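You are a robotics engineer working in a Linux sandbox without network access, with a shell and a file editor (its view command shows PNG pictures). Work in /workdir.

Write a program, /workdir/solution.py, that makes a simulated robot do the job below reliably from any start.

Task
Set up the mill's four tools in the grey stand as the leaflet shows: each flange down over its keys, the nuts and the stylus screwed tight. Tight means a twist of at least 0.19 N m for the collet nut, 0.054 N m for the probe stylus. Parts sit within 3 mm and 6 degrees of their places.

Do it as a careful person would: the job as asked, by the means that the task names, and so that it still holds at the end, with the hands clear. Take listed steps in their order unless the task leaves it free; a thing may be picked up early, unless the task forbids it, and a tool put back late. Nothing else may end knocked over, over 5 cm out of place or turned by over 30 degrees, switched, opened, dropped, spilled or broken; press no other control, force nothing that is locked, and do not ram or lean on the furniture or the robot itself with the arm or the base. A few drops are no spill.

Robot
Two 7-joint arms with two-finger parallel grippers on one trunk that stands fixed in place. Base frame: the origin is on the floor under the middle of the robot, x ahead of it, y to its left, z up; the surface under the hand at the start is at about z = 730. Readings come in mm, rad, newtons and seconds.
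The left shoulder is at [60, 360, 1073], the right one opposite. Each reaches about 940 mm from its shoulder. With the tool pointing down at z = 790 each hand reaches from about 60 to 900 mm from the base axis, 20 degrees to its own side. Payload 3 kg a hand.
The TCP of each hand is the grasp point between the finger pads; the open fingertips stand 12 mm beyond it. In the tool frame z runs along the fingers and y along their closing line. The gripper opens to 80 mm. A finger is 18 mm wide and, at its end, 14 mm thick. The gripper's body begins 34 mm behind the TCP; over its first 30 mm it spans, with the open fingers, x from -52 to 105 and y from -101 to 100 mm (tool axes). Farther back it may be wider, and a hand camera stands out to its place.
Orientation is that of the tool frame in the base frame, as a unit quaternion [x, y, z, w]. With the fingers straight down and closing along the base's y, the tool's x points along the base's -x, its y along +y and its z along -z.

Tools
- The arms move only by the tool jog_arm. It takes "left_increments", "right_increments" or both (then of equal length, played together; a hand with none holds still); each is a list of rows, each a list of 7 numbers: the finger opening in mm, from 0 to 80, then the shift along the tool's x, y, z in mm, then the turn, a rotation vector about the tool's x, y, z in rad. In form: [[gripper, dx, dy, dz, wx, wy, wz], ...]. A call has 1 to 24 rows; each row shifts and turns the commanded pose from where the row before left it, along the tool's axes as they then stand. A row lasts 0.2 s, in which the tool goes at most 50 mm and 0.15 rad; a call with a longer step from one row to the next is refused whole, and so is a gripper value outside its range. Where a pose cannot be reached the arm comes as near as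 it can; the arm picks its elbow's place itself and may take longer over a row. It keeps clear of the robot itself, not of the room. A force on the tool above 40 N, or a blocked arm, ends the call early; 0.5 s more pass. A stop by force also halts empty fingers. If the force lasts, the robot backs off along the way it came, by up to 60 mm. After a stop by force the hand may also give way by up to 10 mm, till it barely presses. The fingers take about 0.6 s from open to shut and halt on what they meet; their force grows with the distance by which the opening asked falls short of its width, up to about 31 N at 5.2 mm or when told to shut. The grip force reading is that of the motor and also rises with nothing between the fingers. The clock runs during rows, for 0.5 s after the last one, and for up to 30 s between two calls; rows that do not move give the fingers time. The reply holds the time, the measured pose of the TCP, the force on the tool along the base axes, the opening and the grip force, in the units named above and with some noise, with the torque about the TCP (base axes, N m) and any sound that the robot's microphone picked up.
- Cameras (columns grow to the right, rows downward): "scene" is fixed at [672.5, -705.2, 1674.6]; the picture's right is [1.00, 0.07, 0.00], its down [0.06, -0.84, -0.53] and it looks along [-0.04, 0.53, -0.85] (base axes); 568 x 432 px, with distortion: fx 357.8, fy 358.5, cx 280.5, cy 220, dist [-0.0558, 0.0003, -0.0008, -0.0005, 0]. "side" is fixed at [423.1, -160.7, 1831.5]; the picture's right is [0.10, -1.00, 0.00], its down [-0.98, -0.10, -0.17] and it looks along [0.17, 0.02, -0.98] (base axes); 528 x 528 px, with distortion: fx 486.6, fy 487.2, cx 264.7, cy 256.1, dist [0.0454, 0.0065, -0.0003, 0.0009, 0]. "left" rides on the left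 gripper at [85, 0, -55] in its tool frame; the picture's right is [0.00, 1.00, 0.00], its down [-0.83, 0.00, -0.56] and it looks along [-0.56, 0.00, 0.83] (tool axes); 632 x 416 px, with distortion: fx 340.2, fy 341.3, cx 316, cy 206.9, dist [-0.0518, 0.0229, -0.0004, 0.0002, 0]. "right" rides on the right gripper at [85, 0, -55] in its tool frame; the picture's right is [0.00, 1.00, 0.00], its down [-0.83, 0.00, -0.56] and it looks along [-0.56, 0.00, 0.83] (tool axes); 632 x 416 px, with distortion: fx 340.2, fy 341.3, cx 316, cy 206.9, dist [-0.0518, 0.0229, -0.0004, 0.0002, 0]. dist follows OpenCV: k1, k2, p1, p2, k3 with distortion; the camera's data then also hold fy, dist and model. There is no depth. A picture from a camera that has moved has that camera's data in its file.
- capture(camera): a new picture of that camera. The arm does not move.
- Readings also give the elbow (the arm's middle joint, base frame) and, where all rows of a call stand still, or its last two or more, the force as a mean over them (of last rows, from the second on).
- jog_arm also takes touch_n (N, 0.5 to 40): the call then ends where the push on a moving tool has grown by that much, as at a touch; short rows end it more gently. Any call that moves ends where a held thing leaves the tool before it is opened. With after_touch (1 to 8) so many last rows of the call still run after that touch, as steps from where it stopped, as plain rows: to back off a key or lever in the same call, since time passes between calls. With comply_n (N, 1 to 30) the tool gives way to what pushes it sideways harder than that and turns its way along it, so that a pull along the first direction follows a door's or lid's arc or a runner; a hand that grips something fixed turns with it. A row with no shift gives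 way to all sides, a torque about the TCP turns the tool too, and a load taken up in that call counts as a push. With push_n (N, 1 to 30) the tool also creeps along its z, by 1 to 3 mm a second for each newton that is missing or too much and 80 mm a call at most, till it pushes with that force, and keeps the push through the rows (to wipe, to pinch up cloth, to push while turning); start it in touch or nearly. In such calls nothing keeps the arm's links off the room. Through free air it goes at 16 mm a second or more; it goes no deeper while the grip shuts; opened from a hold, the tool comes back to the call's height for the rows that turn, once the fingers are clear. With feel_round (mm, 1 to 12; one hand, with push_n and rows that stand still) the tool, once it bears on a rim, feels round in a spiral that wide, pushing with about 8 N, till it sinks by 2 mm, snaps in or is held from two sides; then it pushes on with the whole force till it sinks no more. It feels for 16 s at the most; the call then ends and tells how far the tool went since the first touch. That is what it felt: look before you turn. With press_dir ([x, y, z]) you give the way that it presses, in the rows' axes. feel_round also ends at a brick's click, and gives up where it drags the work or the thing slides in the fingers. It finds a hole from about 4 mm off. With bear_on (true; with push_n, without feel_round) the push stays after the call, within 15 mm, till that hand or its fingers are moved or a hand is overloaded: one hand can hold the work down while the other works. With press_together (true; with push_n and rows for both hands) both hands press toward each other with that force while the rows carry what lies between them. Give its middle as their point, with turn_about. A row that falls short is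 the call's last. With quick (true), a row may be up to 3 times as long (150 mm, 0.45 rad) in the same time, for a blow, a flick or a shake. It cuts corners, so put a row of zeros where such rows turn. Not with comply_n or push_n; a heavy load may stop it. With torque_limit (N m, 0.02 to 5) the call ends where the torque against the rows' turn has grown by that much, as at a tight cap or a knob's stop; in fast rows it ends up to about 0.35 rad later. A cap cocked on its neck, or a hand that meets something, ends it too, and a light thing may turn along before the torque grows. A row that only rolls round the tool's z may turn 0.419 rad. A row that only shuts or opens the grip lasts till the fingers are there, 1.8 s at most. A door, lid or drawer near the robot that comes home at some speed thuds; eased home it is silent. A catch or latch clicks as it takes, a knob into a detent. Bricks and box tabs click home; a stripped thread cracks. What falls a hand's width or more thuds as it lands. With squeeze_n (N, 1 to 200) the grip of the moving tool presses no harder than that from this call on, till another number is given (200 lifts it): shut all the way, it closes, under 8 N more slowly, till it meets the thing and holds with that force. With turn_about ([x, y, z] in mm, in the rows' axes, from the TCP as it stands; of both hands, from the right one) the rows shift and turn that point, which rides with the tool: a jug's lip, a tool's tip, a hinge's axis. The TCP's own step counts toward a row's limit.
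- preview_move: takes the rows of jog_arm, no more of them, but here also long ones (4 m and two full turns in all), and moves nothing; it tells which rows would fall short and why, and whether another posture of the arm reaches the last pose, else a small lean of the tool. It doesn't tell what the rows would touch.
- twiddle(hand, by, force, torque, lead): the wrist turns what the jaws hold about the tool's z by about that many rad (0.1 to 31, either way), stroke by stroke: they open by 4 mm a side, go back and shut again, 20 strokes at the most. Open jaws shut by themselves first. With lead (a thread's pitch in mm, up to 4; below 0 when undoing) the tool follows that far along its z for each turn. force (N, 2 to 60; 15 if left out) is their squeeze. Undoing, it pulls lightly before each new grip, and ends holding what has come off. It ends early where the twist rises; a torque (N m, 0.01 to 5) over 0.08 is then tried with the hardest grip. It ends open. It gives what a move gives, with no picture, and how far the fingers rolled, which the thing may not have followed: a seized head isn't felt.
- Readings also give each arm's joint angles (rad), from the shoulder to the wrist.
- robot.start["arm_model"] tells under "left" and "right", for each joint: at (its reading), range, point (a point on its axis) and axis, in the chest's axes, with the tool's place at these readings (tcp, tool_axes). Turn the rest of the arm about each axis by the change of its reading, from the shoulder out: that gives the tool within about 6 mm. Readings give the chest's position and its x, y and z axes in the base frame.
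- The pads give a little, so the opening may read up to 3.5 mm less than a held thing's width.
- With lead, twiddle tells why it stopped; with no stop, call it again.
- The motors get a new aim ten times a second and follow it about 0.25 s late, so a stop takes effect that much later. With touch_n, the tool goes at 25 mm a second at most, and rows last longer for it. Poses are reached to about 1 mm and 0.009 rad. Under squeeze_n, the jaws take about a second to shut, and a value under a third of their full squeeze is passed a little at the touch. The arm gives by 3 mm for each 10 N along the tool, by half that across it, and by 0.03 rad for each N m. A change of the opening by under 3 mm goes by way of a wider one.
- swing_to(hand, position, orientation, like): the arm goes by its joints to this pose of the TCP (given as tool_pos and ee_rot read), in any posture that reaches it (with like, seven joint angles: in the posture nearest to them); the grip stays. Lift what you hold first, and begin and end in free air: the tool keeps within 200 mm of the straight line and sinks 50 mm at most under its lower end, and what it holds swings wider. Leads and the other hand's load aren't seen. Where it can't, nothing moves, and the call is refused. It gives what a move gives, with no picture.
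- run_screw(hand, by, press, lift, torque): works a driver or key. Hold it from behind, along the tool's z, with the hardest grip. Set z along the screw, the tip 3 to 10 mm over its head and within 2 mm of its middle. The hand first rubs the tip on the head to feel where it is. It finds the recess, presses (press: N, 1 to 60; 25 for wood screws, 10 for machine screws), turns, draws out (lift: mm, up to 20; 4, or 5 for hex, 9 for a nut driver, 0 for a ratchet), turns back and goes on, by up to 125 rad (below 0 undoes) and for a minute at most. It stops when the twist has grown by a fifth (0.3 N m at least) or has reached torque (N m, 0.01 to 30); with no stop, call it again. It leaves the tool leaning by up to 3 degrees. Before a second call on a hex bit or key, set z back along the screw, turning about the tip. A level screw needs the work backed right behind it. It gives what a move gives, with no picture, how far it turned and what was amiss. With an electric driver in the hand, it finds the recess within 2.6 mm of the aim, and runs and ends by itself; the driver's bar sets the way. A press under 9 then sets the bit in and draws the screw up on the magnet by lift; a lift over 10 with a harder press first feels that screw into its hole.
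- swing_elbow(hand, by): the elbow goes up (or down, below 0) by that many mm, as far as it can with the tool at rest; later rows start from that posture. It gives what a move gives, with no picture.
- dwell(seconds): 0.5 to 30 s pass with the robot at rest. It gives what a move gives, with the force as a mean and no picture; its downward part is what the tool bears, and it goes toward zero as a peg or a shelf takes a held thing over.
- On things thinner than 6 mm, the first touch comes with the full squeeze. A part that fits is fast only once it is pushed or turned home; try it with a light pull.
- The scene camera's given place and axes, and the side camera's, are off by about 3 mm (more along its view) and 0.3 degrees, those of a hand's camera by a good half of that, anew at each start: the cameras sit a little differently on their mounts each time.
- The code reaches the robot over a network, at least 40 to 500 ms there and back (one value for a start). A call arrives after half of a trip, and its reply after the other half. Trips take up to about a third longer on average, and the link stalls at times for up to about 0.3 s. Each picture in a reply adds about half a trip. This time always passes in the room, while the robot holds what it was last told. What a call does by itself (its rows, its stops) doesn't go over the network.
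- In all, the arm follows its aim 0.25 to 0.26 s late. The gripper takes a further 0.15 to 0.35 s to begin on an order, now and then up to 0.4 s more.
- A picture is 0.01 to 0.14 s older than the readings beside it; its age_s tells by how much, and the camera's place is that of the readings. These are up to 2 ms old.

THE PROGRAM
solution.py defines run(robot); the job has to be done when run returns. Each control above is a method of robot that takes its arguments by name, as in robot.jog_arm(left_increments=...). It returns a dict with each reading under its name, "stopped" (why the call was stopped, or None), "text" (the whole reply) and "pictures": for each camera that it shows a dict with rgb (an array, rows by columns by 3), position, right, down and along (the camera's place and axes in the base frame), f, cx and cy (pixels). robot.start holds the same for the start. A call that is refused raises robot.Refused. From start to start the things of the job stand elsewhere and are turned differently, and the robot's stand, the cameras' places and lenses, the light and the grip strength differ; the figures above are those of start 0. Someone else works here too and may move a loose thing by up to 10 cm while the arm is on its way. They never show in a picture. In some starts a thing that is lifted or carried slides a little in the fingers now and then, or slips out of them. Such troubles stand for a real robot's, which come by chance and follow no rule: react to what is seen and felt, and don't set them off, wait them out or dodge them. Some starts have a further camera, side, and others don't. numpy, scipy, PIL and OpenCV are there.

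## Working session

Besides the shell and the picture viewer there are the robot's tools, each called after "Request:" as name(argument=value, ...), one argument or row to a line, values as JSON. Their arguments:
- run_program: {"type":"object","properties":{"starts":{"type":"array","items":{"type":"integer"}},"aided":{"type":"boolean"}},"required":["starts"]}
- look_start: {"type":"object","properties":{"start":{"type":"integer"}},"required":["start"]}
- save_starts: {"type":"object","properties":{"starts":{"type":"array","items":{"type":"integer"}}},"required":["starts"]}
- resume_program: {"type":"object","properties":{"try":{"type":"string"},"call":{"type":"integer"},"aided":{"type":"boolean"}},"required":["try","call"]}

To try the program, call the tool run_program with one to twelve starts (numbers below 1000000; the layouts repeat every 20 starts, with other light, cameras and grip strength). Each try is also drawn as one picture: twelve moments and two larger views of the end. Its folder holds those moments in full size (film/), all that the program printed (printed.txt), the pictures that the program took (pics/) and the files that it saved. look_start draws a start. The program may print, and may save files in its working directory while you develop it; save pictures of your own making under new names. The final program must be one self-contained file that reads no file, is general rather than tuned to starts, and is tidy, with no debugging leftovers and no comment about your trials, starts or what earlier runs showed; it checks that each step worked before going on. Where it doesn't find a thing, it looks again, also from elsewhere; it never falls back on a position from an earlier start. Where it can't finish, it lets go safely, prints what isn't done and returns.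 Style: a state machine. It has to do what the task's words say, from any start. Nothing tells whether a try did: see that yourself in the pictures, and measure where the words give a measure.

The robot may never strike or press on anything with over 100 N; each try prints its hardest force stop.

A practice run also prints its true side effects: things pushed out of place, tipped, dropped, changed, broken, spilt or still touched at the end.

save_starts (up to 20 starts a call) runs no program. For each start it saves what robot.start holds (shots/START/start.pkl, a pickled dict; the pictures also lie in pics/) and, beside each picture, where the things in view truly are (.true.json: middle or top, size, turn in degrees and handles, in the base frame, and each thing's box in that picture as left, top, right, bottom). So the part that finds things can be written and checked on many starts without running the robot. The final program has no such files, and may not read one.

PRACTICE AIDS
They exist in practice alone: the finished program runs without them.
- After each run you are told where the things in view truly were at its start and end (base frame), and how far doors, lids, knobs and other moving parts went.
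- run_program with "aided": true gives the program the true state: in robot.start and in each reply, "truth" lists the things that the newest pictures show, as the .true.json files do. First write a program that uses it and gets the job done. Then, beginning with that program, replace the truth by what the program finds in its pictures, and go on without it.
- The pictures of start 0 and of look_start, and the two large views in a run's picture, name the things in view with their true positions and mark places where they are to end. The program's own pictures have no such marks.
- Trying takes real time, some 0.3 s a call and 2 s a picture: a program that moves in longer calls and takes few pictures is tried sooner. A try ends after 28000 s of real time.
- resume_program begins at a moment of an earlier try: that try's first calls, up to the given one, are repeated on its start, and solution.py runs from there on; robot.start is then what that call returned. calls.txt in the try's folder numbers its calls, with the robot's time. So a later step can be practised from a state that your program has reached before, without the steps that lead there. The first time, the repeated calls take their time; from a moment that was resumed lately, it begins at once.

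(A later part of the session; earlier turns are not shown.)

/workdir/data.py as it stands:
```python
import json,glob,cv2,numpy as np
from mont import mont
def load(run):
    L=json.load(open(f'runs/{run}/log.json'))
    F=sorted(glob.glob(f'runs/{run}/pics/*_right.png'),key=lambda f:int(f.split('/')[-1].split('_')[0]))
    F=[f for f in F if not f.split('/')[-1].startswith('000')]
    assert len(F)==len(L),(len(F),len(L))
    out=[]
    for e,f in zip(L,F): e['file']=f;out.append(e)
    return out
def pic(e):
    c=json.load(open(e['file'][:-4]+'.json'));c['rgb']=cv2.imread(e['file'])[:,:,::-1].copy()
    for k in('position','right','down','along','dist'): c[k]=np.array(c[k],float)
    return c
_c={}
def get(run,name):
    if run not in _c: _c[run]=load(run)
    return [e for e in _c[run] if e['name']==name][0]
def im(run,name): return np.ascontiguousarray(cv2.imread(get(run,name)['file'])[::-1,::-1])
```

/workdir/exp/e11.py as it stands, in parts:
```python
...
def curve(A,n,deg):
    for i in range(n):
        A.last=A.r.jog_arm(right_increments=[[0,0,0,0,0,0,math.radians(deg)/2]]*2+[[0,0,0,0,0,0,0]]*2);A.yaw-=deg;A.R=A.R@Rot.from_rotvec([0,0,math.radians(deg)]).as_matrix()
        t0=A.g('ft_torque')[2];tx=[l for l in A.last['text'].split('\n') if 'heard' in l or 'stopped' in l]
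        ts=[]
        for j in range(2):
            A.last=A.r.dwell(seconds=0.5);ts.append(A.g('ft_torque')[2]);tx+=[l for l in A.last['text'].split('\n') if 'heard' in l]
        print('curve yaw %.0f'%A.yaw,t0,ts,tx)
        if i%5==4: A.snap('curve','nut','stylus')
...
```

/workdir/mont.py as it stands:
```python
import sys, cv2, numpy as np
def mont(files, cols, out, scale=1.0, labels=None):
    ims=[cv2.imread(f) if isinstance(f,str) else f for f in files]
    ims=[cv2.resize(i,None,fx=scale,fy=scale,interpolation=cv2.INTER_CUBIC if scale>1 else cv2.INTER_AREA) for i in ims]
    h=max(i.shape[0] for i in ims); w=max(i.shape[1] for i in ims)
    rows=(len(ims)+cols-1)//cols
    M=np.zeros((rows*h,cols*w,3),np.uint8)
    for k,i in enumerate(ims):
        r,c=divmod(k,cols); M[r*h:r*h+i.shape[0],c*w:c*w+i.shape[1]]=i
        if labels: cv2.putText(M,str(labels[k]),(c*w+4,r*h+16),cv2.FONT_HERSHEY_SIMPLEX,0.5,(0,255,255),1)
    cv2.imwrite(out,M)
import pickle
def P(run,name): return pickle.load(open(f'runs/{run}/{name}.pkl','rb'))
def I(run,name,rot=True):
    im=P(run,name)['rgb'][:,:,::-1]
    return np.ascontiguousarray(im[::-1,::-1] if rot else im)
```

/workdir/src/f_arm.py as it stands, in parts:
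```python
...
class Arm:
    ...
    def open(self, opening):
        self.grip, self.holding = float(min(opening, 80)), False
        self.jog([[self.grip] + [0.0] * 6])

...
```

```bash
cd /workdir && python -c "
import data
from mont import mont
L=data.load('011_start1');print([e['name'] for e in L])
names=['S0','S1','S2','C1','T0','K0_pre','K0_held','M2_held','N2_held']
mont([data.im('011_start1',n) for n in names],3,'v/a.png',0.8,names)
"
```

```text
['S0', 'S1', 'S2', 'R0', 'R1', 'C0', 'C1', 'C2', 'C3', 'H0_pre', 'H0_held', 'H0_keys', 'H0_put', 'H1_pre', 'H1_held', 'H1_put', 'H2_pre', 'H2_held', 'H2_keys', 'H2_put', 'H3_pre', 'H3_held', 'H3_put', 'T0', 'T1', 'K0_pre', 'K0_held', 'K0_put', 'K1_pre', 'K1_held', 'K1_put', 'K2_pre', 'K2_held', 'K2_put', 'M0_pre', 'M0_held', 'M0_put', 'M1_pre', 'M1_held', 'M1_put', 'M2_pre', 'M2_held', 'M2_put', 'N0_pre', 'N0_held', 'N0_start', 'nut0_s0', 'nut0_s3', 'N0_tight', 'N0_put', 'N1_pre', 'N1_held', 'N1_start', 'nut1_s0', 'nut1_s3', 'nut1_s6', 'nut1_s9', 'N1_tight', 'N1_put', 'N2_pre', 'N2_held', 'N2_start', 'nut2_s0', 'lean0', 'lean3', 'lean6', 'lean9', 'lean12', 'lean15', 'lean16', 'Y_pre', 'Y_held', 'Y_start', 'stylus3_s0', 'Y_tight', 'end']
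```

View /workdir/v/a.png

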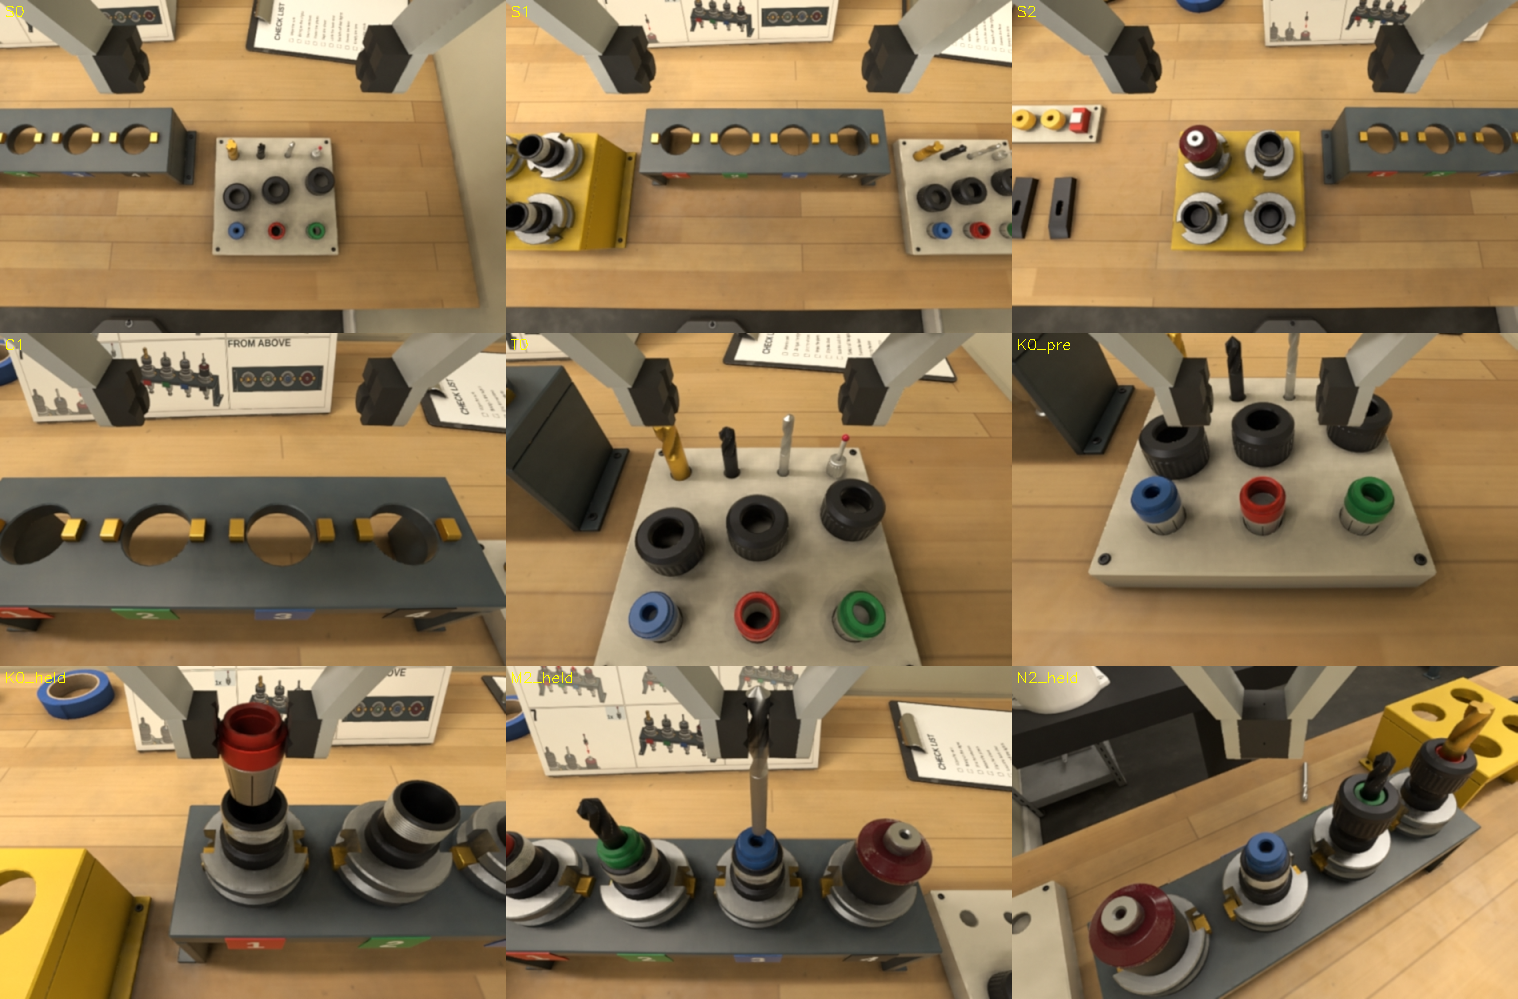

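```bash
cd /workdir && grep -h "stopped in row" runs/01[012]*/printed.txt | sed 's/.*stopped in row [0-9]* //' | cut -c1-200 | sort | uniq -c | sort -rn | head; sed -n '/N2_pre/,$p' runs/011_start2/printed.txt | grep -v "TRUE.*chuck" | grep -v " fix " | cut -c1-175 | awk 'NR<=22 || NR>=75' | head -90
```

```text
     78 (right hand): the force on the tool changed by as much as was asked; the commanded pose now lies on the row's line, as far along as the tool got"]
     30 (right hand): the torque grew by the amount asked; the commanded pose is now the measured one']
     10 (right hand): the force on the tool passed its limit at 40 N (the readings are from after the stop); the commanded pose is now the measured one']
      3 (right hand): the held thing left the tool; the commanded pose is now the measured one']
      1 (right hand): the force on the tool passed its limit at 57 N (the readings are from after the stop); the commanded pose is now the measured one']
      1 (right hand): the force on the tool passed its limit at 43 N (the readings are from after the stop); the commanded pose is now the measured one']
      1 (right hand): the force on the tool changed by as much as was asked; the commanded pose now lies on the row's lin"]
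```

```bash
cd /workdir && for s in 1 2 3 4 5 7; do echo == $s $(grep -c lean runs/011_start$s/printed.txt) $(grep LOST runs/011_start$s/printed.txt | tr '\n' ' '); done; sed -n '/N2_pre/,$p' runs/011_start5/printed.txt | grep -v "TRUE.*chuck" | grep -v " fix " | cut -c1-165 | grep -v "TRUE.*\[670.0, -\(66\|14.\)\.0" | awk 'NR<=36' ; echo ...;  sed -n '/N2_pre/,$p' runs/011_start5/printed.txt | grep -v "TRUE.*chuck" | grep -v " fix " | cut -c1-165 | grep -v "TRUE.*\[670.0, -\(66\|14.\)\.0" | tail -62
```

```text
== 1 67
== 2 0 LOST (2, 641)
== 3 0
== 4 48 LOST ('M0', 'end mill')
== 5 48 LOST ('K1', 'medium')
== 7 48
   TRUE N2_pre collet nut [670.0, -67.0, 885.0] -30.0 0 [872.0, 897.0]
   TRUE N2_pre collet nut [613.0, -515.0, 766.0] -87.0 0 [754.0, 779.0]
   TRUE N2_pre collet nut [607.0, -576.0, 766.0] -90.0 0 [754.0, 779.0]
NUT shift 0.0 0.0
 346.0 go [ 608.7 -576.5  844.1] err [ 1.7 -0.5  0.1] [0. 0. 3.] yaw 90 F [-0.1, 1.2, 0.0] T [0.0, -0.01, -0.03] op 54.4 j7 -2.112 
 350.9 go [ 607.3 -575.5  784.2] err [0.3 0.5 0.2] [ 0.  0. -6.] yaw 90 F [0.7, 0.3, 0.5] T [0.01, 0.01, -0.02] op 54.4 j7 -2.133 
 352.5 grip 0 [ 607.2 -575.5  784.1] err [0.2 0.5 0.1] [ 0.  0. -6.] yaw 90 F [-0.2, 0.4, 0.5] T [0.03, -0.01, -0.01] op 41.6 j7 -2.133 
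 353.5 lift [ 606.9 -575.4  809.3] err [-0.1  0.6  0.3] [ 0.  0. -3.] yaw 90 F [0.0, 0.3, -2.0] T [-0.02, 0.0, 0.02] op 41.6 j7 -2.115 
 357.5 carry [ 671.1 -229.1  976.3] err [ 1.1  1.3 -0.7] [-1.  2. -2.] yaw 150 F [0.2, -0.2, -1.6] T [-0.03, 0.02, 0.01] op 41.6 j7 -2.421 
   TRUE N2_held collet nut [670.0, -67.0, 885.0] -30.0 0 [872.0, 897.0]
   TRUE N2_held collet nut [613.0, -515.0, 766.0] -87.0 0 [754.0, 779.0]
   TRUE N2_held collet nut [670.0, -231.0, 959.0] -30.0 0 [947.0, 972.0]
 364.2 insert [ 670.3 -231.2  908.3] err [ 0.3 -0.8  1.4] [-1.  4. -2.] yaw 150 F [1.5, 0.4, -3.0] T [0.0, 0.02, 0.03] op 41.6 j7 -2.423 ["stopped in row 24 (right h
 367.6 start [ 670.2 -231.4  907.9] err [0. 0. 0.] [0. 0. 0.] yaw 40 F [0.3, -0.5, 0.8] T [0.0, -0.02, -0.07] op 41.6 j7 -0.614 
   TRUE N2_start collet nut [670.0, -67.0, 885.0] -30.0 0 [872.0, 897.0]
   TRUE N2_start collet nut [613.0, -515.0, 766.0] -87.0 0 [754.0, 779.0]
   TRUE N2_start collet nut [670.0, -231.0, 890.0] -140.0 0 [878.0, 903.0]
 368.9 grip 52 [ 670.1 -231.4  906.7] err [-0.1  0.  -1.2] [ 0. -0.  3.] yaw 40 F [-0.7, -0.1, 0.4] T [-0.03, -0.04, 0.0] op 52.4 j7 -0.616 
 370.9 roll [ 670.1 -231.5  906.9] err [-0.1 -0.1 -1. ] [-4. -1.  8.] yaw 190 F [-0.6, 0.3, -0.3] T [-0.01, 0.0, 0.01] op 52.4 j7 -3.067 
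 371.6 centre [ 670.1 -230.1  908.2] err [ 0.1  0.3 -0.3] [ 2.  0. -2.] yaw 190 F [0.2, -0.5, 0.3] T [0.01, -0.03, 0.04] op 52.4 j7 -3.058 
 373.3 grip 0 [ 670.2 -230.   908.4] err [ 0.2  0.4 -0.1] [-3. -6. -2.] yaw 190 F [0.0, 0.7, 2.2] T [-0.07, -0.03, -0.01] op 41.9 j7 -3.049 
 377.1 roll [ 670.  -230.4  907.4] err [ 0.   0.  -1.1] [-1. -4. -0.] yaw -80 F [-0.5, -0.6, 0.2] T [0.01, -0.07, -0.02] op 41.9 j7 1.333 
   TRUE nut2_s0 collet nut [670.0, -67.0, 885.0] -30.0 0 [872.0, 897.0]
   TRUE nut2_s0 collet nut [613.0, -515.0, 766.0] -87.0 0 [754.0, 779.0]
   TRUE nut2_s0 collet nut [670.0, -230.0, 889.0] -49.0 0 [876.0, 901.0]
 378.4 grip 54 [ 670.  -230.4  907.4] err [ 0.   0.  -1.1] [-1. -4. -0.] yaw -80 F [0.2, 0.4, -0.4] T [-0.05, 0.0, -0.01] op 54.4 j7 1.333 
 380.1 go [ 670.2 -229.5  988.2] err [ 0.2  0.9 -1.8] [-1. -4. -0.] yaw -80 F [0.1, -0.4, 0.5] T [-0.03, 0.01, -0.02] op 54.4 j7 1.407 
 381.9 go [ 671.5 -232.6  965.3] err [-0.5  1.3 -0.6] [-6. -4.  0.] yaw -60 F [0.2, 0.4, 1.3] T [-0.02, 0.04, 0.01] op 54.4 j7 0.782 
 388.1 lean in [ 671.6 -234.1  897.2] err [-0.4 -0.2  1.3] [ 5. -2.  1.] yaw -60 F [0.4, 0.0, 0.5] T [-0.04, -0.04, -0.03] op 54.4 j7 0.696 
 389.8 back [ 673.5 -231.2  897. ] err [-0.4  0.   1.1] [0. 1. 2.] yaw -12 F [0.1, -0.6, 0.1] T [0.0, 0.0, -0.01] op 54.4 j7 0.168 
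 391.5 grip 0 [ 673.8 -231.1  896.5] err [-0.1  0.1  0.6] [0. 1. 2.] yaw -12 F [-0.7, 0.7, 0.8] T [0.01, -0.01, -0.01] op 41.3 j7 0.169 
 394.5 lean [ 668.8 -233.9  896. ] err [0.  0.3 0.1] [ 7. -3. -8.] yaw -108 F [4.5, 2.5, -0.4] T [0.02, -0.02, -0.02] op 41.3 j7 1.197 
   TRUE lean0 twist drill [669.0, -230.0, 900.0] -150.0 0 [860.0, 940.0]
   TRUE lean0 collet nut [670.0, -67.0, 885.0] -30.0 0 [872.0, 897.0]
   TRUE lean0 collet nut [613.0, -515.0, 766.0] -87.0 0 [754.0, 779.0]
   TRUE lean0 collet nut [670.0, -230.0, 889.0] -146.0 0 [876.0, 901.0]
...
 488.5 grip 0 [ 678.4 -236.   897.6] err [ 4.5 -4.8  1.7] [ 7. -2.  2.] yaw -12 F [0.5, 6.3, 1.1] T [0.06, 0.03, -0.1] op 41.2 j7 0.183 
 491.5 lean [ 668.4 -241.3  896.4] err [-0.4 -7.1  0.5] [ 8. 11.  4.] yaw -108 F [-14.6, -0.5, 2.6] T [0.04, 0.3, 0.14] op 40.3 j7 1.22 
 493.5 grip 54 [ 667.2 -241.4  896.1] err [-1.6 -7.2  0.2] [13.  4.  6.] yaw -108 F [-0.5, 0.3, -1.0] T [-0.02, -0.03, 0.0] op 54.0 j7 1.206 
 496.5 back [ 679.1 -239.9  895.8] err [ 5.2 -8.7 -0.1] [ 6. -2.  0.] yaw -12 F [-0.1, -0.3, 0.1] T [0.01, -0.01, 0.03] op 54.0 j7 0.182 
 498.2 grip 0 [ 678.9 -236.2  897.4] err [ 5.  -5.   1.5] [ 8.  3. -0.] yaw -12 F [1.2, 6.6, 1.5] T [0.1, 0.0, -0.06] op 40.8 j7 0.187 
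 499.9 lean [ 678.7 -241.   896. ] err [ 9.9 -6.8  0.1] [   2.  -11. 1064.] yaw -108 F [4.7, -1.2, 0.3] T [-0.03, -0.01, -0.04] op 40.5 j7 0.588 ['stopped in row 6 (
   TRUE lean11 twist drill [670.0, -232.0, 900.0] -149.0 0 [860.0, 940.0]
   TRUE lean11 collet nut [670.0, -67.0, 885.0] -30.0 0 [872.0, 897.0]
   TRUE lean11 collet nut [613.0, -515.0, 766.0] -87.0 0 [754.0, 779.0]
   TRUE lean11 collet nut [670.0, -231.0, 885.0] -29.0 0 [872.0, 897.0]
 501.2 check [ 675.3 -237.5  898.1] err [ 3.2 -3.7  2.2] [ -1. -10. 169.] yaw -59 F [3.5, -3.1, -3.0] T [0.02, -0.04, -0.03] op 40.5 j7 0.621 ['stopped in row 3 (rig
 502.6 grip 54 [ 675.4 -238.   898.6] err [ 0.1 -0.5  0.5] [0. 0. 0.] yaw -49 F [-0.9, 0.0, 0.5] T [0.02, 0.02, -0.01] op 54.6 j7 0.623 
 504.2 go [ 674.2 -236.7  988.7] err [-1.1  0.8  0.6] [ 3. -2.  0.] yaw -49 F [-0.6, -0.3, 0.8] T [-0.01, -0.03, 0.03] op 54.6 j7 0.705 
 506.3 go [ 669.5 -228.7 1000.4] err [-0.5  1.7  0.4] [2. 4. 6.] yaw 0 F [-0.2, 0.2, -1.2] T [-0.02, -0.04, 0.01] op 54.6 j7 0.129 
 510.1 go [ 666.  -577.3  829. ] err [-1.   0.7  0. ] [ 2.  4. -2.] yaw 0 F [-1.6, 0.5, 0.1] T [0.02, 0.02, 0.0] op 28.7 j7 -0.583 
   TRUE Y_pre probe stylus [667.0, -578.0, 771.0] -90.0 0 [747.0, 796.0]
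 514.2 go [ 666.1 -578.5  770.2] err [-0.9 -0.5  1.2] [-4. -4. -2.] yaw 0 F [-0.3, 1.1, 0.2] T [0.05, -0.03, 0.02] op 28.7 j7 -0.609 
 515.5 grip 0 [ 666.9 -577.4  769.7] err [-0.1  0.6  0.7] [-4. -4. -2.] yaw 0 F [0.4, -0.4, -0.2] T [0.0, 0.04, 0.0] op 12.9 j7 -0.607 
 516.5 lift [ 666.7 -577.9  794.3] err [-0.3  0.1  0.3] [-4. -4. -2.] yaw 0 F [0.1, 0.0, -1.6] T [0.0, 0.04, 0.01] op 12.9 j7 -0.595 
 521.0 carry [ 669.5 -310.8  930. ] err [-0.5  1.6  0. ] [ 1. -4.  0.] yaw 90 F [0.0, -0.8, -0.2] T [0.03, 0.0, 0.01] op 12.9 j7 -1.536 
   TRUE Y_held probe stylus [670.0, -312.0, 932.0] 0.0 1 [907.0, 956.0]
 523.6 insert [ 669.5 -312.5  920.9] err [-0.5 -0.1  8.9] [-6.  0.  0.] yaw 90 F [1.7, 0.7, -0.7] T [0.05, 0.0, 0.0] op 12.9 j7 -1.536 ["stopped in row 5 (right hand
 528.6 start [ 669.8 -312.3  918.9] err [0. 0. 0.] [0. 0. 0.] yaw -80 F [3.3, 2.5, 2.2] T [-0.03, -0.01, -0.03] op 12.9 j7 1.272 
   TRUE Y_start probe stylus [670.0, -313.0, 921.0] -170.0 0 [896.0, 945.0]
 530.3 grip 24 [ 669.8 -312.4  918.9] err [ 0.  -0.1  0. ] [-0. -0. -1.] yaw -80 F [-0.1, -0.9, 0.0] T [0.02, 0.02, -0.01] op 23.6 j7 1.274 
 533.3 roll [ 669.6 -313.1  917.7] err [-0.2 -0.8 -1.2] [-4.  4.  8.] yaw 190 F [-0.1, -0.6, 0.2] T [-0.02, -0.04, 0.05] op 23.6 j7 -3.176 
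 534.0 centre [ 669.5 -313.1  917.5] err [-0.5 -0.7 -1. ] [-6.  3. -0.] yaw 190 F [-0.9, 0.0, -0.2] T [-0.01, -0.01, 0.01] op 23.6 j7 -3.168 
 535.2 grip 0 [ 669.5 -312.9  917.5] err [-0.5 -0.5 -1. ] [ 0. -2. -0.] yaw 190 F [0.2, 0.5, -0.6] T [0.06, -0.01, 0.02] op 13.1 j7 -3.173 
 539.2 roll [ 669.5 -313.8  916.8] err [-0.5 -1.4 -1.7] [ 4. -1. -1.] yaw -90 F [5.1, -0.2, 0.6] T [0.02, -0.06, 0.01] op 13.1 j7 1.433 
   TRUE stylus3_s0 probe stylus [669.0, -313.0, 920.0] -90.0 0 [896.0, 945.0]
 540.5 grip 24 [ 669.3 -313.9  917.7] err [-0.7 -1.5 -0.8] [ 1. -1. -1.] yaw -90 F [-0.2, 0.5, 0.2] T [0.0, 0.02, -0.01] op 24.0 j7 1.435 
 543.6 roll [ 669.9 -313.5  917.1] err [-0.1 -1.1 -1.4] [6. 3. 8.] yaw 190 F [-0.5, -0.7, -0.3] T [0.03, -0.01, 0.0] op 24.0 j7 -3.19 
 544.4 centre [ 669.8 -313.6  917.1] err [-0.2 -1.2 -1.4] [ 6.  3. -0.] yaw 190 F [0.3, 0.6, 1.4] T [-0.01, -0.01, 0.02] op 24.0 j7 -3.182 
 545.6 grip 0 [ 669.9 -313.5  917.2] err [-0.1 -1.1 -1.3] [ 6.  3. -2.] yaw 190 F [0.2, 1.5, 0.3] T [-0.06, -0.03, -0.02] op 13.0 j7 -3.182 
 550.3 roll [ 669.9 -313.6  916.6] err [-0.1 -1.2 -1.9] [ 0.  0. -0.] yaw -90 F [0.9, 0.8, -1.8] T [-0.05, -0.04, -0.01] op 13.0 j7 1.431 
 552.0 grip 24 [ 670.  -313.5  917.1] err [ 0.  -1.1 -1.4] [ 0.  0. -0.] yaw -90 F [-0.5, 0.2, -0.4] T [0.03, 0.01, 0.0] op 24.1 j7 1.431 
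 555.4 roll [ 670.1 -313.3  917.5] err [ 0.1 -0.9 -1. ] [-1.  6. 10.] yaw 190 F [0.1, 0.0, 0.6] T [0.03, 0.02, 0.01] op 24.1 j7 -3.173 
 556.2 centre [ 670.  -313.9  917.1] err [ 0.  -1.5 -1.4] [-1.  6. -2.] yaw 190 F [-0.9, -0.6, 0.4] T [-0.02, -0.02, 0.0] op 24.1 j7 -3.166 
 557.4 grip 0 [ 670.  -313.6  917.1] err [ 0.  -1.2 -1.4] [-1.  6. -0.] yaw 190 F [0.2, 1.5, -0.2] T [-0.04, -0.03, 0.0] op 12.8 j7 -3.164 
 562.1 roll [ 669.7 -313.4  916.5] err [-0.3 -1.  -2. ] [-3. -0. -0.] yaw -90 F [0.2, 0.9, -2.8] T [-0.02, -0.03, -0.02] op 12.8 j7 1.443 
 564.3 grip 24 [ 669.7 -313.4  917.3] err [-0.3 -1.  -1.2] [-3. -0. -0.] yaw -90 F [0.2, -0.2, -0.6] T [0.01, -0.01, 0.0] op 23.9 j7 1.443 
 567.5 roll [ 669.9 -313.9  917.2] err [-0.1 -1.5 -1.3] [-6.  1. 10.] yaw 190 F [0.7, 0.1, 0.9] T [0.0, -0.02, -0.05] op 23.9 j7 -3.178 
 568.2 centre [ 669.6 -313.6  917.1] err [-0.4 -1.2 -1.4] [-4.  2.  2.] yaw 190 F [0.0, 0.0, -0.2] T [-0.02, 0.02, 0.0] op 23.9 j7 -3.17 
 569.4 grip 0 [ 669.6 -313.4  917.2] err [-0.4 -1.  -1.3] [-6.  1.  2.] yaw 190 F [-0.7, 0.7, -0.1] T [-0.01, 0.0, 0.0] op 12.7 j7 -3.17 
 571.3 roll [ 670.1 -313.4  917.3] err [0. 0. 0.] [0. 0. 0.] yaw 102 F [0.6, -1.0, 0.2] T [0.03, -0.03, 0.02] op 12.7 j7 -1.716 ['stopped in row 7 (right hand): the 
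   TRUE Y_tight touch probe [670.0, -313.0, 818.0] -89.0 0 [735.0, 901.0]
   TRUE Y_tight probe stylus [670.0, -313.0, 919.0] -4.0 0 [894.0, 943.0]
 572.6 grip 30 [ 670.  -313.4  917.2] err [-0.1  0.  -0.1] [ 0. -0.  1.] yaw 102 F [0.1, -0.1, -0.4] T [0.0, 0.0, 0.01] op 30.1 j7 -1.714 
 573.8 go [ 670.  -311.2  999.2] err [ 0.   1.2 -0.8] [3. 0. 1.] yaw 102 F [0.7, -0.8, -1.0] T [-0.04, 0.0, 0.0] op 30.1 j7 -1.707 
 576.9 go [ 620.2 -188.6  999.7] err [ 0.2  0.4 -0.3] [ 0. -2. -6.] yaw 0 F [-0.8, 1.0, 0.3] T [0.0, 0.04, 0.0] op 30.1 j7 0.291 
   TRUE end large collet [670.0, -67.0, 878.0] -84.0 0 [860.0, 895.0]
   TRUE end end mill [670.0, -67.0, 897.0] -149.0 0 [860.0, 934.0]
   TRUE end medium collet [707.0, -834.0, 741.0] -75.0 88 [723.0, 758.0]
   TRUE end chamfer mill [667.0, -490.0, 769.0] -90.0 0 [734.0, 804.0]
   TRUE end small collet [670.0, -230.0, 878.0] -90.0 0 [860.0, 895.0]
   TRUE end twist drill [670.0, -230.0, 900.0] -151.0 0 [860.0, 940.0]
   TRUE end touch probe [670.0, -313.0, 818.0] -89.0 0 [735.0, 901.0]
   TRUE end collet nut [670.0, -67.0, 885.0] -30.0 0 [872.0, 897.0]
   TRUE end collet nut [613.0, -515.0, 766.0] -87.0 0 [754.0, 779.0]
   TRUE end collet nut [670.0, -230.0, 884.0] -30.0 0 [872.0, 897.0]
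   TRUE end probe stylus [670.0, -313.0, 919.0] -4.0 0 [894.0, 943.0]
   TRUE end toe strap [581.0, 505.0, 737.0] -2.0 0 [730.0, 744.0]
```

```bash
cd /workdir && grep -l curve runs/012*/printed.txt; grep "curve" runs/012_start7/printed.txt | grep -v TRUE | cut -c1-80 | awk '{printf "%s | ", $0; if (NR%3==0) print ""}' | sed 's/curve yaw //g' | head -40
```

```text
runs/012_start1/printed.txt
runs/012_start7/printed.txt
187 0.26 [0.2, 0.19] [] | 184 0.26 [0.22, 0.29] [] | 181 0.32 [0.31, 0.29] [] | 
178 0.06 [0.01, 0.02] [] | 175 0.05 [0.02, 0.03] [] | 172 0.05 [0.1, 0.1] [] | 
169 0.32 [0.3, 0.3] [] | 166 0.25 [0.26, 0.21] [] | 163 0.13 [0.18, 0.12] [] | 
160 -0.04 [-0.05, -0.03] [] | 157 -0.11 [-0.08, -0.1] [] | 154 0.58 [0.56, 0.57] [] | 
151 0.72 [0.75, 0.72] [] | 148 0.61 [0.55, 0.55] [] | 145 0.52 [0.54, 0.52] [] | 
142 0.41 [0.4, 0.48] [] | 139 0.36 [0.41, 0.36] [] | 136 0.19 [0.21, 0.17] [] | 
133 0.11 [0.11, 0.11] [] | 130 -0.02 [-0.02, -0.05] [] | 127 -0.08 [-0.04, -0.09] [] | 
124 0.61 [0.64, 0.54] [] | 121 0.76 [0.74, 0.72] [] | 118 0.64 [0.57, 0.61] [] | 
115 0.55 [0.54, 0.61] [] | 112 0.44 [0.39, 0.4] [] | 109 0.36 [0.38, 0.32] [] | 
106 0.21 [0.24, 0.24] [] | 103 0.15 [0.15, 0.12] [] | 100 0.01 [0.0, 0.03] [] | 
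97 0.05 [-0.02, 0.03] [] | 94 0.55 [0.43, 0.48] [] | 91 0.72 [0.68, 0.67] [] | 
88 0.61 [0.57, 0.66] [] | 85 0.56 [0.51, 0.57] [] | 82 0.48 [0.45, 0.47] [] | 
79 0.4 [0.35, 0.37] [] | 76 0.25 [0.25, 0.23] [] | 73 0.16 [0.16, 0.16] [] | 
70 0.0 [-0.01, 0.01] [] | 125 0.09 [0.1, 0.03] [] | 120 0.13 [0.14, 0.11] [] | 
115 0.06 [0.05, 0.03] [] | 110 0.05 [-0.03, -0.02] [] | 105 0.04 [0.05, 0.04] [] | 
100 0.1 [0.05, 0.06] [] | 95 0.15 [0.09, 0.12] [] | 90 0.01 [0.03, -0.01] [] | 
85 -0.04 [-0.06, -0.06] [] | 80 0.03 [0.06, -0.02] [] | 75 0.1 [0.11, 0.11] [] | 
70 0.08 [0.07, 0.04] [] | 65 -0.01 [-0.06, 0.0] [] | 60 -0.01 [-0.05, 0.02] [] | 
55 0.12 [0.09, 0.09] [] | 50 0.17 [0.11, 0.12] [] | 45 -0.02 [0.02, -0.02] [] | 
40 -0.02 [-0.02, -0.07] [] | 35 0.02 [0.1, 0.09] [] | 30 0.1 [0.09, 0.12] [] | 
25 0.05 [0.03, 0.04] [] | 20 0.0 [-0.02, 0.04] [] | 15 -0.04 [-0.05, -0.01] [] | 
10 0.04 [0.05, 0.04] [] | 5 0.18 [0.07, 0.11] [] | 0 0.02 [0.0, 0.0] [] | 
-5 -0.06 [-0.06, -0.07] [] | -10 0.08 [0.1, 0.08] [] | -15 0.09 [0.07, 0.09] [] | 
-20 0.01 [0.05, 0.04] [] | -25 -0.02 [0.0, -0.02] [] | -30 -0.03 [-0.01, 0.01] [] | 
-35 0.09 [0.06, 0.06] [] | -40 0.19 [0.07, 0.06] [] | -45 0.01 [-0.01, -0.02] [] | 
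-50 -0.05 [-0.04, -0.04] [] | -55 0.09 [0.05, 0.11] [] | -60 0.08 [0.06, 0.07] [] | 
-65 0.0 [0.04, 0.04] [] | -70 -0.04 [0.03, -0.03] [] | 
```

```bash
cd /workdir && python -c "
import json,glob,collections
D=collections.defaultdict(list)
for s in range(20):
    seen=set()
    for f in glob.glob(f'shots/{s}/pics/*.true.json'):
        t=json.load(open(f))
        t=t if isinstance(t,list) else t.get('things',t)
        for x in t:
            k=(x['name'],tuple(x.get('centre',x.get('top',[]))))
            if k not in seen: seen.add(k);D[x['name']].append(x)
for n,L in D.items(): print(n,len(L),{k:v for k,v in L[0].items() if k not in('name','box')})
" | cut -c1-230; cat runs/011_start1/calls.txt | head -8
```

```text
collet chuck 60 {'centre': [559.0, 173.0, 808.0], 'size': [61.0, 62.0, 147.0], 'yaw': -65.0, 'tilt': 0, 'foot_top_z': [735.0, 882.0]}
large collet 20 {'centre': [547.0, -512.0, 763.0], 'size': [25.0, 25.0, 35.0], 'yaw': -90.0, 'tilt': 0, 'foot_top_z': [746.0, 781.0]}
end mill 20 {'centre': [667.0, -446.0, 771.0], 'size': [16.0, 16.0, 74.0], 'yaw': -90.0, 'tilt': 0, 'foot_top_z': [734.0, 808.0]}
medium collet 20 {'centre': [547.0, -570.0, 763.0], 'size': [25.0, 25.0, 35.0], 'yaw': -90.0, 'tilt': 0, 'foot_top_z': [746.0, 781.0]}
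chamfer mill 20 {'centre': [667.0, -490.0, 769.0], 'size': [12.0, 12.0, 70.0], 'yaw': -90.0, 'tilt': 0, 'foot_top_z': [734.0, 804.0]}
small collet 20 {'centre': [547.0, -454.0, 763.0], 'size': [25.0, 25.0, 35.0], 'yaw': -90.0, 'tilt': 0, 'foot_top_z': [746.0, 781.0]}
twist drill 20 {'centre': [667.0, -534.0, 774.0], 'size': [8.0, 8.0, 80.0], 'yaw': -90.0, 'tilt': 0, 'foot_top_z': [734.0, 814.0]}
touch probe 20 {'centre': [641.0, 173.0, 818.0], 'size': [61.0, 62.0, 166.0], 'yaw': -75.0, 'tilt': 0, 'foot_top_z': [735.0, 901.0]}
collet nut 60 {'centre': [602.0, -449.0, 766.0], 'size': [42.0, 42.0, 25.0], 'yaw': -93.0, 'tilt': 0, 'foot_top_z': [754.0, 779.0]}
probe stylus 20 {'centre': [667.0, -578.0, 771.0], 'size': [14.0, 14.0, 49.0], 'yaw': -90.0, 'tilt': 0, 'foot_top_z': [747.0, 796.0]}
toe strap 20 {'centre': [581.0, 433.0, 737.0], 'size': [100.0, 30.0, 14.0], 'yaw': 3.0, 'tilt': 0, 'foot_top_z': [730.0, 744.0]}
setting block 17 {'centre': [730.0, 418.0, 748.0], 'size': [42.0, 22.0, 32.0], 'yaw': 0.0, 'tilt': 0, 'foot_top_z': [732.0, 764.0]}
leaflet 3 {'centre': [960.0, -155.0, 863.0], 'size': [420.0, 193.0, 265.0], 'yaw': -79.0, 'tilt': 0, 'foot_top_z': [730.0, 995.0]}
1 2.2 s jog_arm
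2 5.2 s jog_arm
3 5.5 s capture
4 8.6 s jog_arm
5 8.9 s capture
6 11.5 s jog_arm
7 11.8 s capture
8 14.5 s jog_arm
```

```bash
cd /workdir && python -c "
from mont import mont
import cv2
mont([cv2.imread(f'shots/{s}/pics/000_scene.png')[60:330,90:500] for s in (0,3,5,8,11,14)],3,'v/a.png',1.25)
"
```

```text
(no output)
```

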